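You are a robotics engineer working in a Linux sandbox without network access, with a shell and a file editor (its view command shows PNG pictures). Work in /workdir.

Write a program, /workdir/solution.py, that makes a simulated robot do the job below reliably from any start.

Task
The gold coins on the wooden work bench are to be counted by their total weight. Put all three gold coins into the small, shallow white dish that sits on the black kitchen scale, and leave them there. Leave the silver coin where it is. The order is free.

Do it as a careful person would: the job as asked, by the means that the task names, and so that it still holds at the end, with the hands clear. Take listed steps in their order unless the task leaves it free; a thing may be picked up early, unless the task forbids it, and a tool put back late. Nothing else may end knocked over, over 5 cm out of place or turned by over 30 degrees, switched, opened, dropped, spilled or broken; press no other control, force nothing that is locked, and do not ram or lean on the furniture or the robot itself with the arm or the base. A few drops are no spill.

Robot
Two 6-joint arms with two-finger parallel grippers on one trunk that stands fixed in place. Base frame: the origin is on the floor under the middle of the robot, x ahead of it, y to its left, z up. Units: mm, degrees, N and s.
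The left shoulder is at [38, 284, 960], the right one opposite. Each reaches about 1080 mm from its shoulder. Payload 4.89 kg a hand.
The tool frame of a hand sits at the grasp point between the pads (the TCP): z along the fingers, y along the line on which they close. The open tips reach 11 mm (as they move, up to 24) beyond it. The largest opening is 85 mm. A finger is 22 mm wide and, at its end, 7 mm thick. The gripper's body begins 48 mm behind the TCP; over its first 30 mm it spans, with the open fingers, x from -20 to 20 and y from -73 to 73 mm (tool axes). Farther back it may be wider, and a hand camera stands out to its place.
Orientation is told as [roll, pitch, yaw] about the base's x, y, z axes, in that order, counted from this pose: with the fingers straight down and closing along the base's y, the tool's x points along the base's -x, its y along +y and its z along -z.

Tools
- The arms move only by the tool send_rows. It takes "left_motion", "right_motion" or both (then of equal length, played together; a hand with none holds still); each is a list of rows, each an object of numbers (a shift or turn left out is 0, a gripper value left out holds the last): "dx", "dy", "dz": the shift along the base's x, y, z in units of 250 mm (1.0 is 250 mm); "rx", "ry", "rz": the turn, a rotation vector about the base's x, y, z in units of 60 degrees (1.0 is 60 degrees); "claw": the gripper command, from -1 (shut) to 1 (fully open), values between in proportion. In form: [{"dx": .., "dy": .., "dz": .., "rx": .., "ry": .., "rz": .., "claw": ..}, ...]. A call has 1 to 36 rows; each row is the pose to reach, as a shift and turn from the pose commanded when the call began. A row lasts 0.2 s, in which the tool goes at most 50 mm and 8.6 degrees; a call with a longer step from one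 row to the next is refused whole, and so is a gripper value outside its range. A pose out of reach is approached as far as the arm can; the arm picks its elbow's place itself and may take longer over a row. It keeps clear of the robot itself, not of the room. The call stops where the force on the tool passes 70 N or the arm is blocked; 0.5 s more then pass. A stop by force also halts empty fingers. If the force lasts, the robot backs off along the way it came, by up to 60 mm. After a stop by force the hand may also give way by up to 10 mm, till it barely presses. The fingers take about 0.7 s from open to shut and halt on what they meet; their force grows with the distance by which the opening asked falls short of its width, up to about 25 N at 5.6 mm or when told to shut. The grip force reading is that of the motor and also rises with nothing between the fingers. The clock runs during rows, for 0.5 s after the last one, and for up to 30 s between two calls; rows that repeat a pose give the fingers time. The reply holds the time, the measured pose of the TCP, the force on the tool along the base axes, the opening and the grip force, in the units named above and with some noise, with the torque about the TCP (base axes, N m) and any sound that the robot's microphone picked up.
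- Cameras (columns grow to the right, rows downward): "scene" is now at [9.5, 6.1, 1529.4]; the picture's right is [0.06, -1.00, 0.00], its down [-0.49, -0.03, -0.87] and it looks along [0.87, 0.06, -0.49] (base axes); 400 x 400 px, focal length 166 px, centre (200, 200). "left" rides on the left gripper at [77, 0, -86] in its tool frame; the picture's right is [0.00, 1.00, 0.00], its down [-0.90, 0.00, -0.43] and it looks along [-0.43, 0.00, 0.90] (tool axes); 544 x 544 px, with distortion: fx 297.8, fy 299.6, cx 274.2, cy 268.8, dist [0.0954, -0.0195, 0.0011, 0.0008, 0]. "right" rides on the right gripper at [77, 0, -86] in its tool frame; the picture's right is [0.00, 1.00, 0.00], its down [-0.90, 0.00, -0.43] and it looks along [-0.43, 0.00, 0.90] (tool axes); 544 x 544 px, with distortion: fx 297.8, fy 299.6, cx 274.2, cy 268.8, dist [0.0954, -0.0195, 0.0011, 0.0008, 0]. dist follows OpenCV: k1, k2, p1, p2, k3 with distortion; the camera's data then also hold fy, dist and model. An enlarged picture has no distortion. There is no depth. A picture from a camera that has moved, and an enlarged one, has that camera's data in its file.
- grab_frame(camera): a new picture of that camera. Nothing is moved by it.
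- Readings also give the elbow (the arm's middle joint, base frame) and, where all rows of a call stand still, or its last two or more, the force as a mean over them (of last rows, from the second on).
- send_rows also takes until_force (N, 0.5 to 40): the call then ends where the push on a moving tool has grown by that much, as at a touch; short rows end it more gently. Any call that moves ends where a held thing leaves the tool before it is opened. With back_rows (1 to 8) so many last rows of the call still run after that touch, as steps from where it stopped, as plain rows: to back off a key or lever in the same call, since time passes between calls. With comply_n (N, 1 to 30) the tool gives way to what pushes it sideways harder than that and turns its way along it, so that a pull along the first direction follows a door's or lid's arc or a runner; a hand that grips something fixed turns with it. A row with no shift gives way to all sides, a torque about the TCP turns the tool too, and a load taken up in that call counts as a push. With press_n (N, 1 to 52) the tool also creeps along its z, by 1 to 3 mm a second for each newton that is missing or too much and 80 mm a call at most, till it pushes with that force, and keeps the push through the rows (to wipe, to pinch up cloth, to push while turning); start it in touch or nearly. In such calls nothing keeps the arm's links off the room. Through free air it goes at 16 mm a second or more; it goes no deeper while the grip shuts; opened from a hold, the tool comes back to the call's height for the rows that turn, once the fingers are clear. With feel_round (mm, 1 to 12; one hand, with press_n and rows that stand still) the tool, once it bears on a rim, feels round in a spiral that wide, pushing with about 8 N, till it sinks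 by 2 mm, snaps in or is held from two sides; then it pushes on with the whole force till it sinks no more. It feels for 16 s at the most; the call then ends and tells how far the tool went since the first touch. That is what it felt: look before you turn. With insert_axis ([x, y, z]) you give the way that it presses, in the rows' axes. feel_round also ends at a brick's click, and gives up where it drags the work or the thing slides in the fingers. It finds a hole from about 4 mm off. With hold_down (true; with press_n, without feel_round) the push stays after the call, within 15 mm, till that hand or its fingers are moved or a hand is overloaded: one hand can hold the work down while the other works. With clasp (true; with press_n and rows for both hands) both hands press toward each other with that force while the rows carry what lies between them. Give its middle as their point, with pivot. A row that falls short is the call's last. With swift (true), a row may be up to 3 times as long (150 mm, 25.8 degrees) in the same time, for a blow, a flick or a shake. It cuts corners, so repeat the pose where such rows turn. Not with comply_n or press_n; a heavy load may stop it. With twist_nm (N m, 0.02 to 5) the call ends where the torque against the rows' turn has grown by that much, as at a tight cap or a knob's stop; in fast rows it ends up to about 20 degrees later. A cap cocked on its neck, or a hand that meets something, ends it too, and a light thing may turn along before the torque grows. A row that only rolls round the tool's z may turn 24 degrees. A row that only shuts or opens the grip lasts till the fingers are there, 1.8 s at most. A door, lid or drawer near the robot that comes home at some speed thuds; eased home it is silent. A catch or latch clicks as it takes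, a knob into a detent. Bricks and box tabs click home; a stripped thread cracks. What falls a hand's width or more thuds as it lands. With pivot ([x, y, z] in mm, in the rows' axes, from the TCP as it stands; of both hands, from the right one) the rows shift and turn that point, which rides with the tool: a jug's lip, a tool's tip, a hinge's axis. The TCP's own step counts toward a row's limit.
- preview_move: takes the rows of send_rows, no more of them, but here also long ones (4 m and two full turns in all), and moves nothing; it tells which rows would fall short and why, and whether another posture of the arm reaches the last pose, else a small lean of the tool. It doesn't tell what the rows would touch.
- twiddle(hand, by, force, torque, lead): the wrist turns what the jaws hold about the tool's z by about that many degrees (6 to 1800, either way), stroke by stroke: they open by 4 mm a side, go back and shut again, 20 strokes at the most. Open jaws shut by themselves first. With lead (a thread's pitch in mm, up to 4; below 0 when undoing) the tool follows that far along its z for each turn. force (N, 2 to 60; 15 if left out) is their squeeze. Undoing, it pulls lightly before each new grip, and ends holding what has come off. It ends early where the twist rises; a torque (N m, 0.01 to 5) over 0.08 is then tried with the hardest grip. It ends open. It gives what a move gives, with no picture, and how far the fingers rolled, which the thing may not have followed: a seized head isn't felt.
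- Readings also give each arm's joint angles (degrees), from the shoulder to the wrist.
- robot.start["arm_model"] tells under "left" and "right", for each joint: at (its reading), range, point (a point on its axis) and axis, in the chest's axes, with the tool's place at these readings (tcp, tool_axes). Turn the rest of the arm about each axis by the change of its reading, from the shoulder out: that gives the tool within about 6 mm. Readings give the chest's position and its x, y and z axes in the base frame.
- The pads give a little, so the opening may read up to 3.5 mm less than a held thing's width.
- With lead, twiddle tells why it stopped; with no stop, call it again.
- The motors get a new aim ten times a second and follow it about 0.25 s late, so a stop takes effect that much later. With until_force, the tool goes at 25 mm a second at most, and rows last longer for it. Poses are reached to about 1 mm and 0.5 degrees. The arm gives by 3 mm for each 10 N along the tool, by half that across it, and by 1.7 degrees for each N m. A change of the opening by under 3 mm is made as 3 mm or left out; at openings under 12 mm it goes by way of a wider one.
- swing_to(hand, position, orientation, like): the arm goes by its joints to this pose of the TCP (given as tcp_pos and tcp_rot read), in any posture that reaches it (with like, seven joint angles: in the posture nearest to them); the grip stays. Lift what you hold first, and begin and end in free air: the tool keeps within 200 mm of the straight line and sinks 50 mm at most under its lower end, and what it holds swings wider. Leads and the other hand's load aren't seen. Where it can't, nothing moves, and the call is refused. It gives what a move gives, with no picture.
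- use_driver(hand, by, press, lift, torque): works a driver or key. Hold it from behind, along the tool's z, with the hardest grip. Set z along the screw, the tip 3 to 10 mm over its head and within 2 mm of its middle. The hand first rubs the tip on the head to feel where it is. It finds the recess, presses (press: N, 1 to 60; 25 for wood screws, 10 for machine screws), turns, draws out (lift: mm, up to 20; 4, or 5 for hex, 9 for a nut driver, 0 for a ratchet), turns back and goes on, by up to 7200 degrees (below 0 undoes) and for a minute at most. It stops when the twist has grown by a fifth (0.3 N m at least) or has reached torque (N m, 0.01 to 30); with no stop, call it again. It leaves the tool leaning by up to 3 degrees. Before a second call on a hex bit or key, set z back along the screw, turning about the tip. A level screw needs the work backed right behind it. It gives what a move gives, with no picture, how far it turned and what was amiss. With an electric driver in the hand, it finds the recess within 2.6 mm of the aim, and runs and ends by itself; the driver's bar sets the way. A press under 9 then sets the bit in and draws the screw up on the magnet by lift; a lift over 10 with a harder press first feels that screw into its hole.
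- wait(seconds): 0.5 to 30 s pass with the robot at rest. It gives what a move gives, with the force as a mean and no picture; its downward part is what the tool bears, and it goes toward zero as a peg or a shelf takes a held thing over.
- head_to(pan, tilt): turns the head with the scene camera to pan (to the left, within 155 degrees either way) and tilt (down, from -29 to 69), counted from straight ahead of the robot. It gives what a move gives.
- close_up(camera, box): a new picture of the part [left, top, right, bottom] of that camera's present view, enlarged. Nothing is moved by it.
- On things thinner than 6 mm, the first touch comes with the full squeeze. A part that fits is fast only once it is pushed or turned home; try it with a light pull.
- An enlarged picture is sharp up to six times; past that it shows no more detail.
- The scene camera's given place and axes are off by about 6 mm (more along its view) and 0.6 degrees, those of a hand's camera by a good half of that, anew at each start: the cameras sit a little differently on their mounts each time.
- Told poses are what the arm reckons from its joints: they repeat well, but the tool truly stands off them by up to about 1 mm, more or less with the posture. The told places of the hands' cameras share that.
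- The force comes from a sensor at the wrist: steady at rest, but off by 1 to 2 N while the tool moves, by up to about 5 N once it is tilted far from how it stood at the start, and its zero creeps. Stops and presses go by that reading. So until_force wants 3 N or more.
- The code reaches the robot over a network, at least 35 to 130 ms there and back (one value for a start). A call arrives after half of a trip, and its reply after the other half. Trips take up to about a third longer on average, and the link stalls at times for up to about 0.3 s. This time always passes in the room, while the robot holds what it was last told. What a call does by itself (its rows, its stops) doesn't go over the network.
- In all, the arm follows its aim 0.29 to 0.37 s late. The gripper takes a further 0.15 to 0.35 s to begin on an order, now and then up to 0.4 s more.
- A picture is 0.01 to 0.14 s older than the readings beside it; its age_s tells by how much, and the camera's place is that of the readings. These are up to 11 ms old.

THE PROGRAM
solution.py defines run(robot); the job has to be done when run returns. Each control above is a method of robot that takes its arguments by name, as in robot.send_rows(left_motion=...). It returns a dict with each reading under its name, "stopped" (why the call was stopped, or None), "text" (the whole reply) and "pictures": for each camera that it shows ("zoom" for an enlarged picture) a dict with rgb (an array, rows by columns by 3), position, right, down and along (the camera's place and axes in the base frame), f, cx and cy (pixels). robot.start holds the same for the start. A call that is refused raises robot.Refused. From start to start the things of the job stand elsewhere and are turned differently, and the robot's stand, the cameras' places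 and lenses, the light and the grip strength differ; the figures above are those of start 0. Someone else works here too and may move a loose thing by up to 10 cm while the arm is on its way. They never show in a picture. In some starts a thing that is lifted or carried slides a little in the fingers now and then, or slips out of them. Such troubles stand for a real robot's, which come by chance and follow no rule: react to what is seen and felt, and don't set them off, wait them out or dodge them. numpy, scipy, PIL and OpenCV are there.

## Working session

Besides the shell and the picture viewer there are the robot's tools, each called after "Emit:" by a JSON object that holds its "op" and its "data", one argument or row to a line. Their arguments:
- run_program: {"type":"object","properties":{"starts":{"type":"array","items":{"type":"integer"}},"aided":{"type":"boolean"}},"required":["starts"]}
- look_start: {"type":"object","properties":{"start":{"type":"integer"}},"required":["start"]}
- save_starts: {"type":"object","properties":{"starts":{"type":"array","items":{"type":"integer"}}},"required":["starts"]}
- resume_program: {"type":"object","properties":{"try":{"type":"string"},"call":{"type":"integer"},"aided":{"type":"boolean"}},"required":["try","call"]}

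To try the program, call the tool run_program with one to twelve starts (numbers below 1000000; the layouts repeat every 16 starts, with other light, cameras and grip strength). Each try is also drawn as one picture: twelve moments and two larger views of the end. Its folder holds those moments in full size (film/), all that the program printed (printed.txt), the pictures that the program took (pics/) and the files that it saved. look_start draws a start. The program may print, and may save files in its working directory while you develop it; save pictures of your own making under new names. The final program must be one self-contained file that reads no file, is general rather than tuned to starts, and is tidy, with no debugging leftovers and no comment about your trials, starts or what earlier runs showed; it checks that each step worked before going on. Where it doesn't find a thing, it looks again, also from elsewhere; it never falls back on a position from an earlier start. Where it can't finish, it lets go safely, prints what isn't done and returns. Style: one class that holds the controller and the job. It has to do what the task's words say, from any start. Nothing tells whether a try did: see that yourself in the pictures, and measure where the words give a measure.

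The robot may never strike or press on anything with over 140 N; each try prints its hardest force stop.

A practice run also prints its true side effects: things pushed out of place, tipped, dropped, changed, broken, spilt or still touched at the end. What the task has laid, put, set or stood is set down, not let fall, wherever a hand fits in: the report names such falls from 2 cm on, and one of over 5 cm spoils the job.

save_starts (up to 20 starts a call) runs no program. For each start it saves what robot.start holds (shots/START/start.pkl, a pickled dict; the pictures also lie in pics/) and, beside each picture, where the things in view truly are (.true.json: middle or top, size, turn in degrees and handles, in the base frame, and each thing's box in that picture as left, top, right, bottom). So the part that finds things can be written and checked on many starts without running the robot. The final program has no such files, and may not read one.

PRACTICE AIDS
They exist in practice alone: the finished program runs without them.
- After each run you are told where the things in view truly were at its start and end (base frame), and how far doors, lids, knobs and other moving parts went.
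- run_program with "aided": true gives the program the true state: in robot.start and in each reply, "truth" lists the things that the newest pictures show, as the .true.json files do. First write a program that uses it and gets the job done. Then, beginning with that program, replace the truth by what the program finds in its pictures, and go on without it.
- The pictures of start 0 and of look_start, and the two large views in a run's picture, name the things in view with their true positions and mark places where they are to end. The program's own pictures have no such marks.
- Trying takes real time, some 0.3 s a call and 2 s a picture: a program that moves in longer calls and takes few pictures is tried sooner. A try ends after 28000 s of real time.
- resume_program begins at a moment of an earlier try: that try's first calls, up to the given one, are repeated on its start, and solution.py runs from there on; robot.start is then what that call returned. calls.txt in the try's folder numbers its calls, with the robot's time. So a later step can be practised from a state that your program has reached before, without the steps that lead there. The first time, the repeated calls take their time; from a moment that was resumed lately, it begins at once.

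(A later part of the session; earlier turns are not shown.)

```bash
cd /workdir && wc -l dev/core.py && cat dev/core.py | sed -n 1,330p
```

```text
779 dev/core.py
"""Put the three gold coins into the dish on the kitchen scale.

The head camera maps the bench before every coin. A hand camera, calibrated on its own finger
pads, then measures the coin, which is pinched by its edge with the hand leaning low over the
bench, carried low and set down in the dish. A coin with no room around it is first slid free.

Lengths are in mm and angles in degrees. A hand's pose is [x, y, z, heading, lean]: the place of
the fingers' lower corner, the way they point seen from above, and their angle from the vertical.
"""
import cv2
import numpy as np
from scipy import ndimage, optimize, signal
from scipy.spatial.transform import Rotation

# The things of the job.
GOLD_COINS = 3
COIN_RADIUS, COIN_HEIGHT = 12.4, 2.0
DISH_RADIUS, DISH_HEIGHT, DISH_FLOOR = 42.0, 24.0, 4.0
SCALE_HALF, SCALE_CORNER, SCALE_HEIGHT = np.array([110.0, 85.0]), 14.0, 18.0
BUTTON_PLACE, BUTTON_RADIUS, BUTTON_HEIGHT = np.array([-86.0, -55.0]), 9.0, 3.0
USUAL_BENCH_HEIGHT, CLUTTER_HEIGHT = 800.0, 150.0

# The hands.
HANDS = ("left", "right")
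INWARD = {"left": -1.0, "right": 1.0}
TOOL_DOWN = np.diag([-1.0, 1.0, -1.0])
TIP = np.array([-11.0, 0.0, 23.4])
PAD_TOP, PAD_FRONT, PAD_BACK, PAD_RUBBER, PAD_THICK = 10.2, 21.3, -13.4, 2.0, 7.2
OPEN_GAP, RELEASE_GAP = 34.0, 29.5
PINCH_LEANS, SLIDE_LEANS, PLACE_LEAN = (60.0, 57.0, 54.0), (15.0, 30.0, 45.0, 54.0), 50.0
PINCH_OVERSHOOT = 1.0
TOUCH_FORCE, GUARD_FORCE = 3.0, 6.0
LEAST_ROOM = 3.0
MAX_ROUNDS = 16

# The map of the bench, and the mix of log colours that gives brightness, yellowness and redness.
MAP_CELL = 2.0
MAP = np.stack(np.meshgrid(np.arange(450, 1170, MAP_CELL), np.arange(-660, 660, MAP_CELL), indexing="ij"), -1)
TONES = np.array([[1 / 3, 0.5, 1.0], [1 / 3, 0.5, -1.0], [1 / 3, -1.0, 0.0]], np.float32)
UP = np.array([0.0, 0.0, 1.0])


class CoinJob:
    def __init__(self, robot):
        self.robot = robot
        self.state = robot.start
        self.arms = {hand: self.arm_sizes(hand) for hand in HANDS}
        self.mounts = {hand: self.camera_mount(hand) for hand in HANDS}
        self.offsets = {camera: np.zeros(3) for camera in ("scene", *HANDS)}
        self.calibrated = set()
        self.shapes = {gap: self.hand_shape(gap) for gap in (0.0, OPEN_GAP)}
        self.head = None
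        self.bench = USUAL_BENCH_HEIGHT
        self.wood = np.ones(MAP.shape[:2], bool)
        self.free = self.clutter_distance = None
        self.scale = self.scale_axes = self.dish = None
        self.gold, self.silver = [], []
        self.failures = []
        self.in_dish = 0
        self.fell_over_dish = False

    # ------------------------------------------------------------------ the job

    def run(self):
        outside = None
        for _ in range(MAX_ROUNDS):
            try:
                self.clear_hands()
                outside = self.survey()
                coins = [coin for coin in outside if self.failures_at(coin) < 4]
                if not coins:
                    break
                self.fetch(min(coins, key=lambda coin: (self.failures_at(coin), np.linalg.norm(coin[:2] - self.dish))))
            except (RuntimeError, self.robot.Refused) as trouble:
                self.say(f"Setback: {trouble}")
        try:
            self.clear_hands()
        except (RuntimeError, self.robot.Refused) as trouble:
            self.say(f"Not done: the hands are not parked: {trouble}")
        if self.in_dish == GOLD_COINS:
            self.say("Done: all three gold coins are in the dish.")
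        else:
            self.say(f"Not done: only {self.in_dish} of the {GOLD_COINS} gold coins are known to be in the dish.")

    def say(self, text):
        print(f"[{self.state['time_s']:.0f} s] {text}")

    def failures_at(self, coin):
        return sum(np.linalg.norm(coin[:2] - place[:2]) < 8 for place in self.failures)

    def survey(self):
        """Map the bench and return the gold coins that lie outside the dish."""
        if self.head is None:
            self.register()
        views = self.overview()
        if not self.find_scale(views):
            self.head = None
            raise RuntimeError("the scale with its dish is not in view")
        self.map_bench(views)
        if not self.gold and self.in_dish < GOLD_COINS:
            self.gold = self.search_with_hands()
            if not self.gold and self.fell_over_dish:
                self.in_dish += 1
        self.fell_over_dish = self.fell_over_dish and len(self.gold) + self.in_dish < GOLD_COINS
        self.in_dish = max(0, min(self.in_dish, GOLD_COINS - len(self.gold)))
        return self.gold

    def overview(self):
        return [self.picture("scene", np.array([800.0, y, self.bench]), 275) for y in (370, 0, -370)]

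    def register(self):
        """Find the dish, measure it with a hand camera and correct the head camera and the bench's height by it."""
        for pan, tilt in ((0, 42), (15, 48), (-15, 36)):
            self.state = self.robot.head_to(pan=pan, tilt=tilt)
            self.head = self.robot.grab_frame(camera="scene")["pictures"]["scene"]
            self.offsets["scene"] = np.zeros(3)
            views = self.overview()
            size = self.find_scale(views)
            if not size:
                continue
            camera = views[0]["place"]
            ray = np.append(self.dish, self.rim_height) - camera
            self.map_bench(views)
            coin = min(self.gold, key=lambda coin: np.linalg.norm(coin[:2] - self.dish), default=self.dish)
            rim = self.measure_dish(sorted(HANDS, key=lambda hand: INWARD[hand] * coin[1]), camera + ray / size)
            if rim is not None:
                self.bench = rim[2] - DISH_HEIGHT - SCALE_HEIGHT
                sight = ray * np.linalg.norm(rim - camera) / np.linalg.norm(ray)
                self.offsets["scene"] = views[0]["axes"] @ (rim - camera - sight)
                return
        self.head = None
        raise RuntimeError("the scale with its dish was not found")

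    def measure_dish(self, hands, rim):
        """The middle of the dish's rim as a hand camera sees it, or None."""
        for hand in hands:
            pose = self.place_pose(hand, rim, self.side(hand))
            if pose is None:
                continue
            self.travel(hand, self.look_pose(pose, 75), OPEN_GAP)
            self.calibrate(hand)
            view = self.picture(hand, rim, 110)
            ring = self.find_ring([view], rim, DISH_RADIUS, 60)
            self.park(hand)
            if ring:
                return view["place"] + (ring[0] - view["place"]) / ring[1]
        return None

    def search_with_hands(self):
        """Look for gold coins from above, where the head camera may have missed them."""
        for hand in HANDS:
            over_dish = self.place_pose(hand, np.append(self.dish, self.rim_height), self.side(hand))
            poses = [np.array([700.0, -INWARD[hand] * 240, self.bench + 310, 180.0, -8.0])]
            if over_dish is not None:
                poses.insert(0, self.look_pose(over_dish, 110))
            for pose in poses:
                self.travel(hand, pose, 85.0)
                tcp, axes = self.tool(hand)
                coins = self.gold_outside([self.picture(hand, tcp + 200 * axes[:, 2], 1000)])
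                if coins:
                    return coins
            self.park(hand)
        return []

    def fetch(self, coin):
        """Bring a coin to the dish, or slide it to where it can be pinched."""
        tries = self.failures_at(coin)
        self.failures.append(coin)
        hand, pose, room = self.plan_pinch(coin)
        pinch = room >= LEAST_ROOM and tries % 2 == 0
        if not pinch:
            hand, pose, _ = self.plan_slide(coin)
        coin, flat = self.inspect(hand, pose, coin)
        hand, pose, room = self.plan_pinch(coin, near=(hand, pose))
        if flat and room >= LEAST_ROOM and (pinch or tries == 0):
            self.pinch(hand, pose, coin)
            self.deliver(hand)
        else:
            self.slide(coin, (hand, pose))

    def inspect(self, hand, pose, coin):
        """Look at a coin from close by: where it is, and whether it lies flat."""
        for other in HANDS:
            if other != hand:
                self.park(other)
        self.travel(hand, self.look_pose(pose, 70), OPEN_GAP)
        self.calibrate(hand)
        view = self.picture(hand, coin, 130)
        if np.linalg.norm(coin[:2] - self.dish) < 100:
            rim = self.find_ring([view], np.append(self.dish, self.rim_height), DISH_RADIUS, 15)
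            if rim and abs(rim[1] - 1) < 0.04:
                self.dish = rim[0][:2]
        measured = self.measure_coin(hand, coin, 20)
        if measured is not None:
            return measured, True
        spots = [spot for spot in self.gold_outside([view]) if np.linalg.norm((spot - coin)[:2]) < 20]
        if not spots:
            raise RuntimeError("the coin is not where it was seen")
        return spots[0], False

    def measure_coin(self, hand, coin, search):
        """The point that a flat coin near the given one rests on, or None."""
        top = coin + COIN_HEIGHT * UP
        ring = self.find_ring([self.picture(hand, top, search + 22)], top, COIN_RADIUS, search)
        if ring is None or abs(ring[1] - 1) > 0.045:
            return None
        return ring[0] - COIN_HEIGHT * UP

    def pinch(self, hand, pose, coin):
        """Stand the open fingers down on either side of a coin, close them and lift it."""
        self.approach(hand, pose, OPEN_GAP)
        for _ in range(3):
            self.touch_down(hand, pose, 6)
            standing = self.pose(hand)
            if standing[2] > pose[2] + 4:
                raise RuntimeError("the fingers met something above the coin")
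            coin = self.measure_coin(hand, coin, 8)
            if coin is None:
                raise RuntimeError("the coin is not between the fingers")
            ahead = self.direction(pose[3])
            pose = np.array([*(coin + PINCH_OVERSHOOT * ahead), *pose[3:]])
            error = (pose - standing)[:3]
            if abs(error @ ahead) < 0.9 and abs(error @ np.cross(UP, ahead)) < 1.5:
                break
            self.move(hand, [standing + [0, 0, 4, 0, 0], [*pose[:2], standing[2] + 4, *pose[3:]]], step=4)
        self.grip(hand, 0.0)
        self.move(hand, self.pose(hand) + [0, 0, 14, 0, 0], step=5)
        if not self.holds_coin(hand):
            raise RuntimeError("the pinch missed the coin")

    def deliver(self, hand):
        """Carry the held coin to the dish and set it down in it."""
        floor = self.scale_top + DISH_FLOOR
        start = self.pose(hand)
        pose = self.place_pose(hand, np.append(self.dish, floor), start[3])
        if pose is None:
            raise RuntimeError("the dish is out of this hand's reach")
        rim = None
        if self.move(hand, self.low_way(hand, start, pose), step=30, check=False):
            guess = np.append(self.dish, self.rim_height)
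            rim = self.find_ring([self.picture(hand, guess, 80)], guess, DISH_RADIUS, 25)
        if not self.holds_coin(hand):
            self.fell_over_dish = np.linalg.norm(self.pose(hand)[:2] - self.dish) < 1.5 * DISH_RADIUS
            raise RuntimeError("the coin slipped out of the fingers")
        if rim is None:
            self.move(hand, self.low_way(hand, self.pose(hand), start), step=30)
            raise RuntimeError("the dish is not where it was seen")
        pose[:2] = self.dish = rim[0][:2]
        if self.move(hand, [[*pose[:2], *self.pose(hand)[2:]], pose + [0, 0, 18, 0, 0]], step=10, check=False):
            self.move(hand, pose + [0, 0, 3.5 + COIN_HEIGHT * self.in_dish, 0, 0], step=2.5, check=False,
                      until_force=TOUCH_FORCE)
        if not self.holds_coin(hand):
            self.fell_over_dish = True
            raise RuntimeError("the coin slipped out of the fingers over the dish")
        self.grip(hand, RELEASE_GAP)
        self.move(hand, self.pose(hand) + [0, 0, 60, 0, 0], step=15)
        self.in_dish += 1
        self.say(f"Set a coin down in the dish ({self.in_dish} of {GOLD_COINS}).")

    def slide(self, coin, near):
        """Draw a coin into the open with the shut fingertips on top of it."""
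        hand, pose, way = self.plan_slide(coin, near)
        self.approach(hand, pose + [0, 0, 10, 0, 0], 0.0)
        self.touch_down(hand, pose, 4)
        pressing = self.pose(hand) - [0, 0, 1.2, 0, 0]
        self.move(hand, [pressing, [*(pressing[:2] + way), pose[2] - 1.2, *pose[3:]]], step=3)
        self.move(hand, self.pose(hand) + [0, 0, 15, 0, 0], step=5)
        self.say("Slid a coin into the open.")

    def clear_hands(self):
        """Set down whatever is held, and park both hands out of the head camera's way."""
        for hand in HANDS:
            if self.holds_coin(hand):
                pose = self.pose(hand)
                self.touch_down(hand, np.array([*pose[:2], self.bench, *pose[3:]]), 4)
                self.grip(hand, RELEASE_GAP)
            self.park(hand)

    # ------------------------------------------------------------------ seeing

    def camera_mount(self, hand):
        """Place and axes of a hand's camera in its tool frame."""
        lens = self.robot.start["pictures"][hand]
        tcp, axes = self.tool(hand)
        return (lens["position"] - tcp) @ axes, self.camera_axes(lens) @ axes

    @staticmethod
    def camera_axes(lens):
        return np.array([lens["right"], lens["down"], lens["along"]])

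    def picture(self, camera, point, reach):
        """An enlarged picture of what lies within reach of a point."""
        if camera == "scene":
            place, axes = self.head["position"], self.camera_axes(self.head)
        else:
            tcp, tool = self.tool(camera)
            place, axes = tcp + tool @ self.mounts[camera][0], self.mounts[camera][1] @ tool.T
        lens = self.robot.start["pictures"][camera]
        size = len(lens["rgb"])
        ray = axes @ (point - place) - self.offsets[camera]
        half = int(np.clip(lens["f"] * reach / ray[2], size / 12, size / 2 - 2))
        column, row = np.clip(lens["f"] * ray[:2] / ray[2] + [lens["cx"], lens["cy"]], half, size - half)
        box = [int(column) - half, int(row) - half, int(column) + half, int(row) + half]
        reply = self.robot.close_up(camera=camera, box=box)
        self.state = {**self.state, **reply}
        return self.view(camera, reply["pictures"]["zoom"])

    def view(self, camera, picture):
        axes = self.camera_axes(picture)
        return {"colour": np.log(picture["rgb"].astype(np.float32) + 20), "axes": axes,
                "place": picture["position"] + self.offsets[camera] @ axes,
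                "f": picture["f"], "middle": np.array([picture["cx"], picture["cy"]])}

    @staticmethod
    def project(view, points):
        rays = (points - view["place"]) @ view["axes"].T
        return (view["f"] * rays[..., :2] / np.maximum(rays[..., 2:], 1.0) + view["middle"]).astype(np.float32)

    def sample(self, views, points):
        """Log colours at a grid of points, each from the view that has it most central, and which are seen."""
        colours = np.zeros((*points.shape[:2], 3), np.float32)
        best = np.full(points.shape[:2], -np.inf)
        for view in views:
            pixels = self.project(view, points)
            margin = np.minimum(pixels, len(view["colour"]) - 1 - pixels).min(-1)
            found = cv2.remap(view["colour"], pixels, None, cv2.INTER_LINEAR, borderMode=cv2.BORDER_REPLICATE)
            colours[margin > best] = found[margin > best]
            best = np.maximum(best, margin)
        return colours, best > 0
```

```bash
cd /workdir && sed -n 330,900p dev/core.py
```

```text
    @staticmethod
    def level(places, height):
        return np.concatenate([places, np.full((*places.shape[:-1], 1), height)], -1)

    def raised(self, view, places, height):
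        """Where things at this height truly are that a view shows at these places of the bench."""
        camera = view["place"]
        return camera[:2] + (places - camera[:2]) * (camera[2] - height) / (camera[2] - self.bench)

    def find_ring(self, views, guess, radius, search):
        """Fit a level circle near a guess: its middle at the guess's height and its size factor, or None."""
        cell = radius / 16
        steps = np.arange(-int(search / cell) - 21, int(search / cell) + 22) * cell
        offsets = np.stack(np.meshgrid(steps, steps, indexing="ij"), -1)
        patch = cv2.GaussianBlur(self.sample(views, guess + self.level(offsets, 0.0))[0], (0, 0), 1.0)
        edges = ((np.gradient(patch, axis=0) + 1j * np.gradient(patch, axis=1)) ** 2).sum(-1)
        edges /= abs(edges) + 0.02 ** 2
        spokes = np.arange(-21, 22)[:, None] + 1j * np.arange(-21, 22)
        sizes, votes = (0.9, 1.0, 1.1), []
        for size in sizes:
            ring = np.exp(-(abs(spokes) - 16 * size) ** 2 / 1.5 - 2j * np.angle(spokes))
            votes.append(signal.fftconvolve(edges, ring / abs(ring).sum(), mode="same").real)
        votes = np.array(votes) * (np.linalg.norm(offsets, axis=-1) <= search)
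        size, *place = np.unravel_index(votes.argmax(), votes.shape)
        circle = np.append(guess[:2] + offsets[tuple(place)], radius * sizes[size])

        angles = np.linspace(0, 2 * np.pi, 72, endpoint=False)
        outward = np.column_stack([np.cos(angles), np.sin(angles)])
        for band in (0.14, 0.07):
            radii = circle[2] + radius * np.linspace(-band, band, 29)
            colours, seen = self.sample(views, self.level(circle[:2] + outward[:, None] * radii[:, None], guess[2]))
            slopes = ndimage.gaussian_filter1d(colours, 0.28 / band, axis=1, order=1, mode="nearest")
            slopes = np.linalg.norm(slopes, axis=-1) * 14 / band
            rim = circle[:2] + outward * radii[slopes.argmax(1), None]
            sharp = (slopes.max(1) > 0.8) & seen.all(1)
            fit = optimize.least_squares(lambda c: (np.linalg.norm(rim - c[:2], axis=1) - c[2]) * sharp,
                                         circle, loss="cauchy", f_scale=0.02 * radius)
            circle = fit.x
        support = np.mean(sharp & (abs(fit.fun) < 0.035 * radius))
        self.last_ring = (votes.max(), support, circle[2] / radius)  # DEV
        if votes.max() < 0.28 or support < 0.5 or abs(circle[2] / radius - 1) > 0.18:
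            return None
        return np.append(circle[:2], guess[2]), circle[2] / radius

    def tones(self, views):
        """Brightness, yellowness and redness of the map's cells against the bench's wood, and which are seen."""
        colours, seen = self.sample(views, self.level(MAP, self.bench))
        tones = cv2.GaussianBlur(colours @ TONES, (0, 0), 1.0)
        bare = tones[seen & self.wood]
        if len(bare) < 100:
            return np.zeros_like(tones), np.zeros_like(seen)
        lit = bare[:, 0] > np.percentile(bare[:, 0], 75) - 0.3
        return (tones - np.median(bare[lit], 0)) * seen[..., None], seen

    def find_scale(self, views):
        """Find the black scale and the rim of the dish on it; returns the rim's size factor, or None."""
        tones, _ = self.tones(views)
        black = ndimage.binary_opening((tones[..., 0] < -0.65) & (tones[..., 1] < 0), iterations=2)
        outlines = cv2.findContours(black.astype(np.uint8), cv2.RETR_EXTERNAL, cv2.CHAIN_APPROX_SIMPLE)[0]
        for outline in sorted(outlines, key=cv2.contourArea, reverse=True):
            corners = MAP[0, 0] + cv2.boxPoints(cv2.minAreaRect(outline))[:, ::-1] * MAP_CELL
            corners = self.raised(views[0], corners, self.scale_top)
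            across, along = sorted((corners[1] - corners[0], corners[2] - corners[1]), key=np.linalg.norm)
            sides = np.linalg.norm([along, across], axis=1)
            if np.any(abs(sides / (2 * SCALE_HALF) - 1) > 0.25):
                continue
            along *= np.sign(along[0]) / sides[0]
            middle = corners.mean(0) + along * (sides[0] / 2 - SCALE_HALF[0])
            rim = self.find_ring(views, np.append(middle, self.rim_height), DISH_RADIUS, 100)
            if rim:
                self.scale, self.scale_axes = middle, np.array([along, [-along[1], along[0]]])
                self.dish = rim[0][:2]
                return rim[1]
        return None

    def map_bench(self, views):
        """Tell the open bench from the clutter on it, and find the coins."""
        tones, seen = self.tones(views)
        plain = seen & np.all(abs(tones) < [0.4, 0.11, 0.06], -1)
        regions = ndimage.label(ndimage.binary_opening(plain, iterations=2))[0]
        self.wood = regions == 1 + np.bincount(regions.ravel(), minlength=2)[1:].argmax()
        front = ndimage.median_filter(MAP[self.wood.argmax(0), 0, 0], 151, mode="reflect")
        scale = ((self.beside_scale(MAP) < 16) | self.behind_dish(views[0])
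                 | (self.beside_scale(self.raised(views[0], MAP, self.scale_top)) < 10))
        things = ndimage.binary_opening((MAP[..., 0] > front + 45) & seen & ~self.wood & ~scale, iterations=2)
        labels = ndimage.label(things)[0]
        clutter = things & (np.bincount(labels.ravel())[labels] * MAP_CELL ** 2 > 4 * np.pi * COIN_RADIUS ** 2)
        self.clutter_distance = ndimage.distance_transform_edt(~clutter) * MAP_CELL
        self.free = (MAP[..., 0] > front + 5) & seen & (self.clutter_distance > 8)
        self.gold = self.gold_outside(views)
        self.silver = self.spots((tones[..., 1] < -0.07) & ~scale)

    def behind_dish(self, view):
        return np.linalg.norm(self.raised(view, MAP, self.rim_height) - self.dish, axis=-1) < DISH_RADIUS

    def spots(self, mask):
        """Middles of a mask's coin-sized spots on the open bench."""
        steps = np.arange(-12, 13) * MAP_CELL
        distance = np.hypot(steps[:, None], steps)
        inside, around = (cv2.filter2D(mask.astype(np.float32), -1, ring / ring.sum()) for ring in
                          (np.clip(COIN_RADIUS + 2 - distance, 0, 4), 1.0 * (abs(distance - 20) < 3)))
        peaks = (inside > 0.4) & (around < 0.25) & (inside >= ndimage.maximum_filter(inside, 5)) & self.free
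        found = []
        for place in MAP[peaks][np.argsort(-inside[peaks])]:
            if all(np.linalg.norm(place - other) > 1.5 * COIN_RADIUS for other in found):
                found.append(place)
        return found

    def gold_outside(self, views):
        """The gold coins that the views show outside the dish, as the points that they rest on."""
        tones, _ = self.tones(views)
        coins = []
        for spot in self.spots((tones[..., 1] > 0.14) & ~self.behind_dish(views[0])):
            on_scale = self.beside_scale(self.raised(views[0], spot, self.scale_top + COIN_HEIGHT)) < 0
            height = self.scale_top if on_scale else self.bench
            coins.append(np.append(self.raised(views[0], spot, height + COIN_HEIGHT), height))
        return coins

    def calibrate(self, hand):
        """Find how far a hand's camera sits off its given place, from where it sees the finger pads."""
        if hand in self.calibrated:
            return
        tcp, tool = self.tool(hand)
        view = self.picture(hand, tcp + tool @ [PAD_TOP, 0, 8], 40)
        place, axes = self.mounts[hand]
        inner, rubber, outer = self.state[hand + "_finger_gap"] / 2 + np.array([0.0, PAD_RUBBER, PAD_THICK])
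        edges = np.array([[(PAD_TOP, inner + 0.5, PAD_FRONT), (PAD_TOP, outer - 0.5, PAD_FRONT)],
                          [(PAD_TOP, rubber + 0.3, PAD_BACK), (PAD_TOP, outer - 1, PAD_BACK)],
                          [(PAD_TOP, rubber, PAD_FRONT - 1), (PAD_TOP, rubber, PAD_BACK + 1)],
                          [(PAD_TOP, outer, PAD_FRONT - 1), (PAD_TOP, outer, PAD_BACK + 1)],
                          [(PAD_TOP - 2, inner, PAD_FRONT), (2 - PAD_TOP, inner, PAD_FRONT)]])
        edges = np.concatenate([edges, edges * [1, -1, 1]])
        slopes = {blur: [blur * ndimage.gaussian_filter(view["colour"], (blur, blur, 0), order=order)
                         for order in ((0, 1, 0), (1, 0, 0))] for blur in (3.0, 1.2)}

        def misfit(offset, blur):
            ends = self.project({**view, "place": place + offset @ axes, "axes": axes}, edges)
            runs = ends[:, 1] - ends[:, 0]
            pixels = (ends[:, :1] + np.linspace(0, 1, 12)[:, None] * runs[:, None]).astype(np.float32)
            runs /= np.linalg.norm(runs, axis=1, keepdims=True)
            right, down = (cv2.remap(slope, pixels, None, cv2.INTER_LINEAR).mean(1) for slope in slopes[blur])
            contrast = np.linalg.norm(right * runs[:, 1:] - down * runs[:, :1], axis=1)
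            return 1 - np.mean(contrast / (contrast + 0.08))

        trials = (np.array([x, y, z], float) for x in range(-11, 12) for y in range(-11, 12) for z in (-7, 0, 7))
        offset = min(trials, key=lambda trial: misfit(trial, 3.0))
        for blur in slopes:
            simplex = offset + np.vstack([np.zeros(3), np.diag([0.3, 0.3, 2.0])])
            fit = optimize.minimize(misfit, offset, args=(blur,), method="Nelder-Mead",
                                    options={"initial_simplex": simplex, "xatol": 0.02})
            offset = fit.x
        self.offsets[hand] = offset
        self.last_fit = fit.fun  # DEV
        if fit.fun < 0.4:
            self.calibrated.add(hand)

    # ------------------------------------------------------------------ planning

    @property
    def scale_top(self):
        return self.bench + SCALE_HEIGHT

    @property
    def rim_height(self):
        return self.scale_top + DISH_HEIGHT

    @property
    def button(self):
        return self.scale + BUTTON_PLACE @ self.scale_axes

    def beside_scale(self, places):
        """How far places lie outside the scale's outline; negative inside it."""
        excess = abs((places - self.scale) @ self.scale_axes.T) - SCALE_HALF + SCALE_CORNER
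        return np.linalg.norm(np.maximum(excess, 0), axis=-1) + np.minimum(excess.max(-1), 0) - SCALE_CORNER

    def other_coins(self, place):
        """All mapped coins but the gold one at this place, as the points that they rest on."""
        gold = sorted(self.gold, key=lambda coin: np.linalg.norm((coin - place)[:2]))[1:]
        return gold + [np.append(coin, self.bench) for coin in self.silver]

    def clearance(self, balls, support, coins=()):
        """Least distance of balls (x, y, z, radius) from all that stands above a support's height."""
        places = balls[:, :2]
        cells = ((places - MAP[0, 0]) / MAP_CELL).T
        away = lambda middle: np.linalg.norm(places - middle[:2], axis=1)
        things = [(ndimage.map_coordinates(self.clutter_distance, cells, order=1, mode="nearest"),
                   self.bench + CLUTTER_HEIGHT),
                  (self.beside_scale(places), self.scale_top),
                  (away(self.dish) - DISH_RADIUS, self.rim_height),
                  (away(self.button) - BUTTON_RADIUS - 3, self.scale_top + BUTTON_HEIGHT + 2)]
        things += [(away(coin) - COIN_RADIUS - 2, coin[2] + COIN_HEIGHT + 2) for coin in coins]
        return min(np.min(np.where(balls[:, 2] > top, np.hypot(np.maximum(beside, 0), balls[:, 2] - top),
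                                   np.maximum(beside, balls[:, 2] - top)) - balls[:, 3])
                   for beside, top in things if top > support + 1)

    @staticmethod
    def hand_shape(gap):
        """Balls (x, y, z, radius) in the tool frame that outline the hand at this opening."""
        inner = gap / 2
        finger = [(x, inner + y, TIP[2], 0) for x in np.linspace(-11, 11, 8) for y in (0, PAD_THICK / 2, PAD_THICK)]
        finger += [(x, inner + y, z, 0) for x in (-11, 11) for y in (0, PAD_THICK) for z in np.arange(-14, 23, 3)]
        finger += [(0, inner + 7, 2, 9), (0, inner + 8, -10, 11), (0, inner + 11, -26, 19), (0, 0.6 * inner + 32, -55, 26)]
        body = [(0, 0, -85, 40), (0, 0, -130, 40), (0, 0, -180, 42), (0, 0, -260, 47), (77, 0, -95, 38)]
        return np.vstack([finger, np.array(finger) * [1, -1, 1, 1], body])

    @staticmethod
    def direction(heading):
        return np.array([np.cos(np.radians(heading)), np.sin(np.radians(heading)), 0.0])

    @staticmethod
    def axes(heading, lean):
        return Rotation.from_euler("yz", [-lean, heading], degrees=True).as_matrix() @ np.diag([1.0, -1.0, -1.0])

    def arm_sizes(self, hand):
        model = self.state["arm_model"][hand]
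        points, axes = np.array(model["point"]), np.array(model["axis"])
        return {"base": points[0] + self.state["chest position"],
                "length": np.linalg.norm(np.cross(points[[3, 4]] - points[[1, 3]], axes[1]), axis=1).sum(),
                "offset": abs((points[5] - points[0]) @ axes[1]), "wrist": abs((points[6] - points[5]) @ axes[5]),
                "tool": (model["tcp"] - points[5]) @ np.array(model["tool_axes"])[:, 2]}

    def posture(self, hand, pose, gap=OPEN_GAP):
        """How the arm stands at a pose; the last four of its balls outline the wrist."""
        arm, axes, shape = self.arms[hand], self.axes(*pose[3:]), self.shapes[gap]
        tcp = pose[:3] - axes @ TIP
        centre = tcp - arm["tool"] * axes[:, 2]
        out = (centre - arm["base"])[:2]
        plane = np.arctan2(out[1], out[0]) - INWARD[hand] * np.arcsin(min(1.0, arm["offset"] / np.hypot(*out)))
        across = np.array([-np.sin(plane), np.cos(plane), 0.0])
        link = np.cross(axes[:, 2], across)
        link /= np.linalg.norm(link)
        knee, inward = centre - arm["wrist"] * link, INWARD[hand] * across
        forearm_end = knee - arm["offset"] * inward
        wrist = [(*(knee - 22 * link), 47), (*(knee + 55 * link), 42), (*(knee - 65 * inward), 42),
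                 (*(forearm_end - 12 * inward), 48)]
        balls = np.vstack([np.column_stack([tcp + shape[:, :3] @ axes.T, shape[:, 3]]), wrist])
        return {"plane": np.degrees(plane), "balls": balls,
                "stretch": np.linalg.norm(forearm_end - arm["base"]) / arm["length"],
                "roll": np.degrees(np.arccos(np.clip(-link @ axes[:, 0], -1, 1))),
                "outboard": np.max(-INWARD[hand] * balls[:, 1] + balls[:, 3]) - abs(arm["base"][1]),
                "crossing": np.max(INWARD[hand] * balls[:, 1] + balls[:, 3])}

    def reaches(self, hand, pose):
        posture = self.posture(hand, pose)
        return 0.3 < posture["stretch"] < 0.985 and posture["roll"] < 168 and posture["outboard"] < 210

    def unwound(self, hand, pose):
        """The pose with its heading counted as the wrist's last joint has to turn to it."""
        plane = self.posture(hand, pose)["plane"]
        return np.array([*pose[:3], plane + (pose[3] - plane) % 360, pose[4]])

    def poses_at(self, hand, point, lean, overshoot=0.0):
        """The poses of this lean in which a hand reaches a point, with the fingers so far past it."""
        for heading in np.arange(-120.0, 121.0, 5.0):
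            pose = self.unwound(hand, np.array([*(point + overshoot * self.direction(heading)), heading, lean]))
            if self.reaches(hand, pose) and self.reaches(hand, pose + [0, 0, 100, 0, 0]):
                yield pose

    @staticmethod
    def side(hand):
        """The heading that suits a hand when nothing else decides it."""
        return 180 + 135 * INWARD[hand]

    def look_pose(self, pose, height):
        return pose + [*(height * UP - 40 * self.direction(pose[3])), 0, 0]

    def strain(self, hand, pose, posture, near):
        """How awkward a pose is for the arm, and how far it is from the one planned so far."""
        strain = (max(0, abs((pose[3] + 180) % 360 - 180) - 45) / 8 + max(0, posture["stretch"] - 0.93) * 60
                  + max(0, posture["outboard"] - 140) / 12 + max(0, posture["crossing"] - 150) / 20
                  + abs(pose[3] - self.side(hand)) / 150)
        if near:
            strain += min(6, abs(pose[3] - near[1][3]) / 10) if hand == near[0] else 8
        return strain

    def place_pose(self, hand, point, heading):
        """The best pose over a point of the dish that the wrist can turn to from this heading, or None."""
        def cost(pose):
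            posture = self.posture(hand, pose)
            return (abs(pose[3] - heading) / 40 + max(0, posture["stretch"] - 0.93) * 40
                    + max(0, posture["roll"] - 150) / 10
                    + max(0, 25 - self.clearance(posture["balls"][-9:], self.bench)) / 5)
        options = [pose for pose in self.poses_at(hand, point, PLACE_LEAN) if (pose[3] > 180) == (heading > 180)]
        return min(options, key=cost, default=None)

    def plan_pinch(self, coin, near=None):
        """The best hand and pose to pinch a coin, and the room that they have."""
        best = (-np.inf, *(near or (None, None)), -np.inf)
        others = self.other_coins(coin)
        for hand in HANDS:
            delivers = [self.place_pose(hand, np.append(self.dish, self.scale_top), heading) is not None
                        for heading in (45, 315)]
            for lean in PINCH_LEANS:
                for pose in self.poses_at(hand, coin, lean, PINCH_OVERSHOOT):
                    posture = self.posture(hand, pose)
                    wrist = np.min(posture["balls"][-4:, 2] - posture["balls"][-4:, 3]) - self.bench
                    if wrist < 12 or not delivers[int(pose[3] > 180)]:
                        continue
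                    room = self.clearance(posture["balls"], coin[2], others)
                    score = (min(room, 14) + 30 * (room >= LEAST_ROOM) + min(wrist, 25) / 5 + lean / 1.5
                             - self.strain(hand, pose, posture, near))
                    if score > best[0]:
                        best = (score, hand, pose, room)
        return best[1:]

    def plan_slide(self, coin, near=None):
        """The best hand and pose to press on a coin with shut fingers, and the way to draw it."""
        others = self.other_coins(coin)

        def room_for_coin(place):
            room = self.clearance(np.array([[*place, coin[2], COIN_RADIUS]]), coin[2], others)
            return min(room, -self.beside_scale(place) + 8) if coin[2] > self.bench + 1 else room

        def worth(way):
            rooms = [room_for_coin(coin[:2] + part * way) for part in (0, 0.25, 0.5, 0.75, 1)]
            end = np.clip(((coin[:2] + way - MAP[0, 0]) / MAP_CELL).astype(int) - [20, 0], 0, None)
            return min(rooms[-1], 28) + 3 * min(0, min(rooms) - min(rooms[0], 3)) - np.linalg.norm(way) / 10 - 30 * (not self.free[tuple(end)])

        way = max((length * self.direction(angle)[:2] for angle in range(0, 360, 15) for length in (12, 22, 32, 42)),
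                  key=worth)
        best = (-np.inf, None, None)
        for off_middle in (0.0, 4.0, 8.0):
            point = coin + np.append(way * off_middle / np.linalg.norm(way), COIN_HEIGHT)
            for hand in HANDS:
                for lean in SLIDE_LEANS:
                    for pose in self.poses_at(hand, point, lean):
                        posture = self.posture(hand, pose, 0.0)
                        room = min(self.clearance(posture["balls"] + [*(part * way), 0, 0], coin[2], others)
                                   for part in (0, 0.5, 1))
                        score = 3 * min(room, 6) - off_middle / 2 - self.strain(hand, pose, posture, near)
                        if room > 0 and score > best[0] and self.reaches(hand, pose + [*way, 0, 0, 0]):
                            best = (score, hand, pose)
        if best[1] is None:
            raise RuntimeError("there is no room to reach the coin")
        return best[1], best[2], way

    def low_way(self, hand, start, end):
        """Poses from one to another, low, and clear of where a coin that fell would be hard to take again."""
        others = self.other_coins(start[:3])

        def route(via):
            corners = np.array([start[:2], via, end[:2]])
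            lengths = np.append(0, np.cumsum(np.linalg.norm(np.diff(corners, axis=0), axis=1)))
            parts = np.linspace(0, lengths[-1], 60)
            return np.column_stack([np.interp(parts, lengths, values) for values in corners.T]), lengths[-1]

        def cost(option):
            places, length = option
            risk = 3 * (abs(self.beside_scale(places)) < 20) + np.maximum(0, 55 - np.linalg.norm(places - self.button, axis=1))
            for coin in others:
                risk = risk + np.maximum(0, 45 - np.linalg.norm(places - coin[:2], axis=1)) / 3
            return length * (1 + risk.mean())

        vias = [self.dish + radius * self.direction(angle)[:2] for radius in (70, 120, 170) for angle in range(90, 271, 15)]
        places, length = min(map(route, [(start[:2] + end[:2]) / 2, *vias]), key=cost)
        count = int(max(length / 18, abs(end[3] - start[3]) / 4, 3)) + 2
        way = np.linspace(start, end, count)
        way[:, :2] = places[np.linspace(0, len(places) - 1, count).round().astype(int)]
        way[:, 2] = min(start[2], self.scale_top + 14)
        for pose in way:
            while (self.clearance(np.vstack([self.posture(hand, pose)["balls"], [*pose[:3] + 8 * UP, COIN_RADIUS]]), self.bench) < 8
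                   and pose[2] < self.rim_height + 30):
                pose[2] += 2
        way[:, 2] = ndimage.maximum_filter1d(way[:, 2], 3)
        return way

    # ------------------------------------------------------------------ moving

    def tool(self, hand):
        turn = Rotation.from_euler("xyz", self.state[hand + "_tcp_rot"], degrees=True)
        return np.array(self.state[hand + "_tcp_pos"], float), turn.as_matrix() @ TOOL_DOWN

    def pose(self, hand):
        tcp, axes = self.tool(hand)
        heading, lean = np.degrees([np.arctan2(axes[1, 0], axes[0, 0]), np.arcsin(axes[2, 0])])
        return self.unwound(hand, np.array([*(tcp + axes @ TIP), heading, lean]))

    def move(self, hand, targets, step=40.0, gap=None, check=True, **options):
        """Go through poses in rows of at most one step; returns whether the arm got there without a stop."""
        path = [self.pose(hand)]
        for target in np.atleast_2d(np.array(targets, float)):
            change = target - path[-1]
            turn = np.hypot(*change[3:])
            count = max(1, int(np.ceil(max((np.linalg.norm(change[:3]) + 0.45 * turn) / step, turn / 7.5))))
            path += list(np.linspace(path[-1], target, count + 1)[1:])
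        for first in range(1, len(path), 22):
            tcp, axes = self.tool(hand)
            rows = []
            for pose in path[first:first + 22]:
                aim = self.axes(*pose[3:])
                shift = (pose[:3] - aim @ TIP - tcp) / 250
                turn = Rotation.from_matrix(aim @ axes.T).as_rotvec(degrees=True) / 60
                rows.append(dict(zip(("dx", "dy", "dz", "rx", "ry", "rz"), map(float, [*shift, *turn]))))
            if gap is not None:
                rows[0]["claw"] = gap / 42.5 - 1
            self.state = self.robot.send_rows(**{hand + "_motion": rows}, **options)
            if self.state["stopped"]:
                if check:
                    raise RuntimeError(self.state["stopped"])
                return False
        return True

    def grip(self, hand, gap):
        self.state = self.robot.send_rows(**{hand + "_motion": [{"claw": gap / 42.5 - 1}] * 3})

    def holds_coin(self, hand):
        return abs(self.state[hand + "_finger_gap"] - 2 * COIN_RADIUS) < 3.5 and self.state[hand + "_finger_force"] > 5

    def touch_down(self, hand, pose, depth):
        """Sink slowly to at most so far below a pose, till the hand touches."""
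        self.move(hand, pose - [0, 0, depth, 0, 0], step=1.0, check=False, until_force=TOUCH_FORCE)

    def home(self, hand, heading):
        return np.array([450.0, -INWARD[hand] * 400, self.bench + 280, np.clip(heading, 50, 310), 0.0])

    def park(self, hand):
        now = self.pose(hand)
        home = self.home(hand, now[3])
        if np.linalg.norm((home - now)[:3]) > 25:
            self.travel(hand, home)

    def travel(self, hand, target, gap=None):
        """Go to a pose by way of free air; a wide turn of the wrist is made upright at the home pose."""
        now = self.pose(hand)
        height = self.bench + 125
        way = [np.array([*now[:2], max(now[2], height), *now[3:]])]
        if abs(target[3] - now[3]) > 80:
            way += [self.home(hand, now[3]), self.home(hand, target[3])]
        way += [np.array([*target[:2], max(target[2], height), *target[3:]]), target]
        self.move(hand, way, gap=gap)

    def approach(self, hand, pose, gap):
        """Come down from above to just over a pose, feeling for anything in the way."""
        above = np.array([*pose[:2], self.rim_height + 15, *pose[3:]])
        now = self.pose(hand)
        if np.linalg.norm((above - now)[:2]) < 60 and np.hypot(*(above - now)[3:]) < 25:
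            self.move(hand, [[*pose[:2], now[2], *pose[3:]], above], step=20, gap=gap)
        else:
            for other in HANDS:
                if other != hand:
                    self.park(other)
            self.travel(hand, above + [0, 0, 20, 0, 0], gap)
            if gap:
                self.calibrate(hand)
        self.move(hand, pose + [0, 0, 6, 0, 0], step=5, until_force=GUARD_FORCE)


def run(robot):
    CoinJob(robot).run()
```

```bash
cd /workdir && cat dev/t_see.py && cat dev/show.py && cat dev/aided.py && ls dev runs | head -120
```

```text
import sys; sys.path.insert(0,'/workdir/dev')
from show import *
import glob,importlib,json
from core import *
from PIL import Image
np.set_printoptions(suppress=True,precision=2,linewidth=170)
ims=[]
for r in sorted(glob.glob('/workdir/runs/01[01]_*')):
    n=int(r.split('start')[1]); log=load(r.split('/')[-1])
    class R: start=pickle.load(open(f'/workdir/shots/{n%16}/start.pkl','rb'))
    j=CoinJob(R)
    T=json.load(open(f'/workdir/shots/{n%16}/pics/000_scene.true.json'))['things']; D=np.array([t['top'] for t in T if t['name']=='cake dish'][0])+[0,0,20]
    for tag in('scenezoom','lostscenezoom','finalzoom'):
        es=[e for e in log if e['tag']==tag][:3]
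        if not es: continue
        V=[j.view('scene',e['pic']) for e in es]; k=j.find_scale(V); lr=j.last_ring
        if tag=='scenezoom':
            ray=np.append(j.dish,j.rim_height)-V[0]['place']; z=(V[0]['place']+ray/k)[2]-42
            to=D-V[0]['place']; j.offsets['scene']+=V[0]['axes']@(to-ray*np.linalg.norm(to)/np.linalg.norm(ray))
            V=[j.view('scene',e['pic']) for e in es]; j.find_scale(V)
        j.map_bench(V)
        C=[np.array(t['centre']) for t in T+sum([e['truth'] for e in log],[]) if t['name']=='coin']
        err=[min(C,key=lambda c:np.linalg.norm(c[:2]-g[:2]))-g for g in j.gold]
        if tag=='scenezoom': print(); print(n,f'z {z:.0f}',(j.scale-D[:2]+[20,0]).round(1),end=' ')
        print(tag[:3],'G',str([e[:2].round().astype(int).tolist() for e in err]).replace(' ',''),'S',len(j.silver),end=' ')
        if tag=='scenezoom':
            im=np.exp(j.sample(V,j.level(MAP,800.))[0])-20; im[j.clutter_distance==0]*=[1,.3,.3]; im[j.wood]*=[.7,1,.7]; ims.append(np.uint8(im.clip(0,255))[::-1,::-1])
Image.fromarray(np.vstack([np.hstack(ims[i:i+4]) for i in(0,4,8,12)])).resize((1760,960),Image.LANCZOS).save('/tmp/a.png')
import sys,pickle,numpy as np
from PIL import Image, ImageDraw
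def load(r): return pickle.load(open(f'/workdir/runs/{r}/log.pkl','rb'))
def sheet(ims,out,cols,n,labels=None):
    rows=(len(ims)+cols-1)//cols
    im=Image.new('RGB',(n*cols,n*rows))
    for i,a in enumerate(ims):
        a=Image.fromarray(np.uint8(a)).convert('RGB'); a=a.resize((n,int(n*a.size[1]/a.size[0])),Image.LANCZOS)
        if labels: ImageDraw.Draw(a).text((3,3),str(labels[i]),fill=(255,0,255))
        im.paste(a,((i%cols)*n,(i//cols)*n))
    im.save(out)
if __name__=='__main__':
    out,cols,n,tags=sys.argv[1],int(sys.argv[2]),int(sys.argv[3]),sys.argv[4].split(',')
    ims=[];L=[]
    for r in sys.argv[5:]:
        for e in load(r):
            if e['tag'] in tags: ims.append(e['pic']['rgb']); L.append(f"{r} {e['tag']} {e['cam']}")
    sheet(ims,out,cols,n,L)

import pickle
class Dev(CoinJob):
    log=[]
    def snap(self,cam,tag,box=None):
        o=self.robot.close_up(camera=cam,box=[int(b) for b in box]) if box is not None else self.robot.grab_frame(camera=cam)
        p=list(o['pictures'].values())[0]
        T=o['truth']; T=T['things'] if isinstance(T,dict) else T
        self.log.append(dict(tag=tag,cam=cam,pic=p,truth=T,state={k:v for k,v in self.state.items() if k not in('pictures','truth','arm_model','text')},coins=[c.copy() for c in getattr(self,'coins',[])]))
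        return T
    def P(self,*a): print(f"{self.state['time_s']:.0f}",*a)
    def near(self,T,p):
        cs=[np.array(t['centre'],float) for t in T if t['name']=='coin' and abs(t['yaw']+90)>0.5]
        cs=[c for c in cs if np.hypot(*(c-self.dish)[:2])>30]
        return min(cs,key=lambda c:np.linalg.norm(c-p),default=None)
    def tiles(self,tag):
        T=self.snap('scene',tag); p=self.log[-1]['pic']
        A=np.array([p['right'],p['down'],p['along']])
        for y in(370,0,-370):
            q=A@([780,y,800]-p['position']); u=p['f']*q[:2]/q[2]+[p['cx'],p['cy']]; r=p['f']*0.245
            self.snap('scene',tag+'zoom',[*(u-r),*(u+r)])
        return T
    def go(self):
        for h in HANDS: self.move(h,self.home(h))
        self.state=self.robot.head_to(pan=0,tilt=42)
        T=self.tiles('scene')
        self.dish=np.array([t['top'] for t in T if t['name']=='cake dish'][0],float)
        coins={tuple(t['centre']) for t in T if t['name']=='coin' and abs(t['yaw']+90)>0.5}
        self.coins=[np.array(c,float) for c in sorted(coins,key=lambda c:c[1])]
        X,Y=np.meshgrid(MAP_ORIGIN[0]+MAP_CELL*np.arange(MAP_SHAPE[0]),MAP_ORIGIN[1]+MAP_CELL*np.arange(MAP_SHAPE[1]),indexing='ij')
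        dt=lambda m: ndimage.distance_transform_edt(~m)*MAP_CELL
        self.levels=[(818,dt((abs(X-self.dish[0]+20)<110)&(abs(Y-self.dish[1])<85))),(842,dt(np.hypot(X-self.dish[0],Y-self.dish[1])<42)),(950,dt(X>max(self.dish[0]+70,max(c[0] for c in self.coins)+60)))]
        Z=[174,250,374,450]; n=0
        for c in self.coins:
          for attempt in range(4):
            h,pose,room=self.plan_pinch(c-[0,0,1])
            if room<3: self.P('NO ROOM',c,round(room)); break
            self.use(h)
            hd=np.array([np.cos(np.radians(pose[3])),np.sin(np.radians(pose[3])),0])
            if not self.travel(h,pose+[*(-40*hd[:2]),70,0,0],gap=OPEN_GAP): self.P('STOP',self.state['stopped'])
            T=self.snap(h,'look'); c1=self.near(T,c); self.snap(h,'lookzoom',Z)
            for t in T:
                if t['name']=='cake dish' and np.linalg.norm(t['top']-self.dish)>2: self.P('DISH MOVED',self.dish,t['top']); self.dish=np.array(t['top'])
            if c1 is None: self.P('none seen'); break
            if np.linalg.norm(c1-c)>5: self.P('MOVED',c,c1); c=c1; continue
            pose[:3]=c1-[0,0,1]+PINCH_SETBACK*hd
            self.move(h,[pose+[0,0,50,0,0],pose+[0,0,6,0,0]]); self.touch_down(h,pose,6)
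            c1=self.near(self.snap(h,'touch',Z),c); now=self.pose(h)
            if np.linalg.norm(c1-c)>5: self.P('MOVED late',c,c1); c=c1; continue
            self.grip(h,0); g=self.state[h+'_finger_gap']
            self.move(h,now+[0,0,14,0,0],step=5)
            msg=[h[0],pose[3:].round(),'d',round((c1-now[:3])@hd,1),'z',now[2].round(1),g,'HELD' if self.holds_coin(h) else 'MISSED']
            if self.holds_coin(h):
                pl=self.place_pose(h,self.dish,pose[3])
                way=self.low_way(h,self.pose(h),pl)
                ok=self.move(h,way,step=30)
                msg+=['carried',pl[3:].round(),self.state['stopped'],self.holds_coin(h)]
                T=self.snap(h,'overdish',[144,170,404,430])
                for t in T:
                    if t['name']=='cake dish' and np.linalg.norm(t['top']-self.dish)>2: self.P('DISH MOVED',self.dish,t['top']); self.dish=np.array(t['top']); pl[:3]=self.dish
            if not self.holds_coin(h):
                self.snap(h,'lost0'); self.shift(h,[0,0,60],gap=OPEN_GAP); self.snap(h,'lost'); self.use(None); c=self.near(self.tiles('lostscene'),c); self.P(*msg,'LOST now',c)
                if c is None: break
                continue
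            self.move(h,pl+[0,0,16,0,0],step=12); self.move(h,pl+[0,0,4+2*n,0,0],step=3,until_force=3)
            msg+=['set',self.pose(h)[2].round(1),self.holds_coin(h),(self.state['stopped'] or '')[25:60]]
            self.grip(h,RELEASE_GAP); self.shift(h,[0,0,60],step=15); n+=1
            T=self.snap(h,'after',[144,210,404,470])
            self.P(*msg,[(np.round(t['centre']-self.dish).astype(int).tolist(),t['tilt']) for t in T if t['name'] in('coin',) and np.hypot(*(np.array(t['centre'])-self.dish)[:2])<60])
            break
        self.use(None)
        self.tiles('final')
def run(robot):
    d=Dev(robot)
    try: d.go()
    finally:
        pickle.dump(d.log,open('log.pkl','wb'))
dev:
aided.py
base.py
core.py
mont.py
motion.py
padfit.py
ringtest.py
show.py
stats.py
t_plan.py
t_see.py

runs:
002_start0
003_start0
004_start0
005_start0
006_start0
007_start0
008_start0
009_start0
010_start0
010_start12
010_start2
010_start7
011_start17
011_start19
011_start20
011_start21
011_start22
011_start24
011_start25
011_start26
011_start27
011_start29
011_start30
011_start31
```

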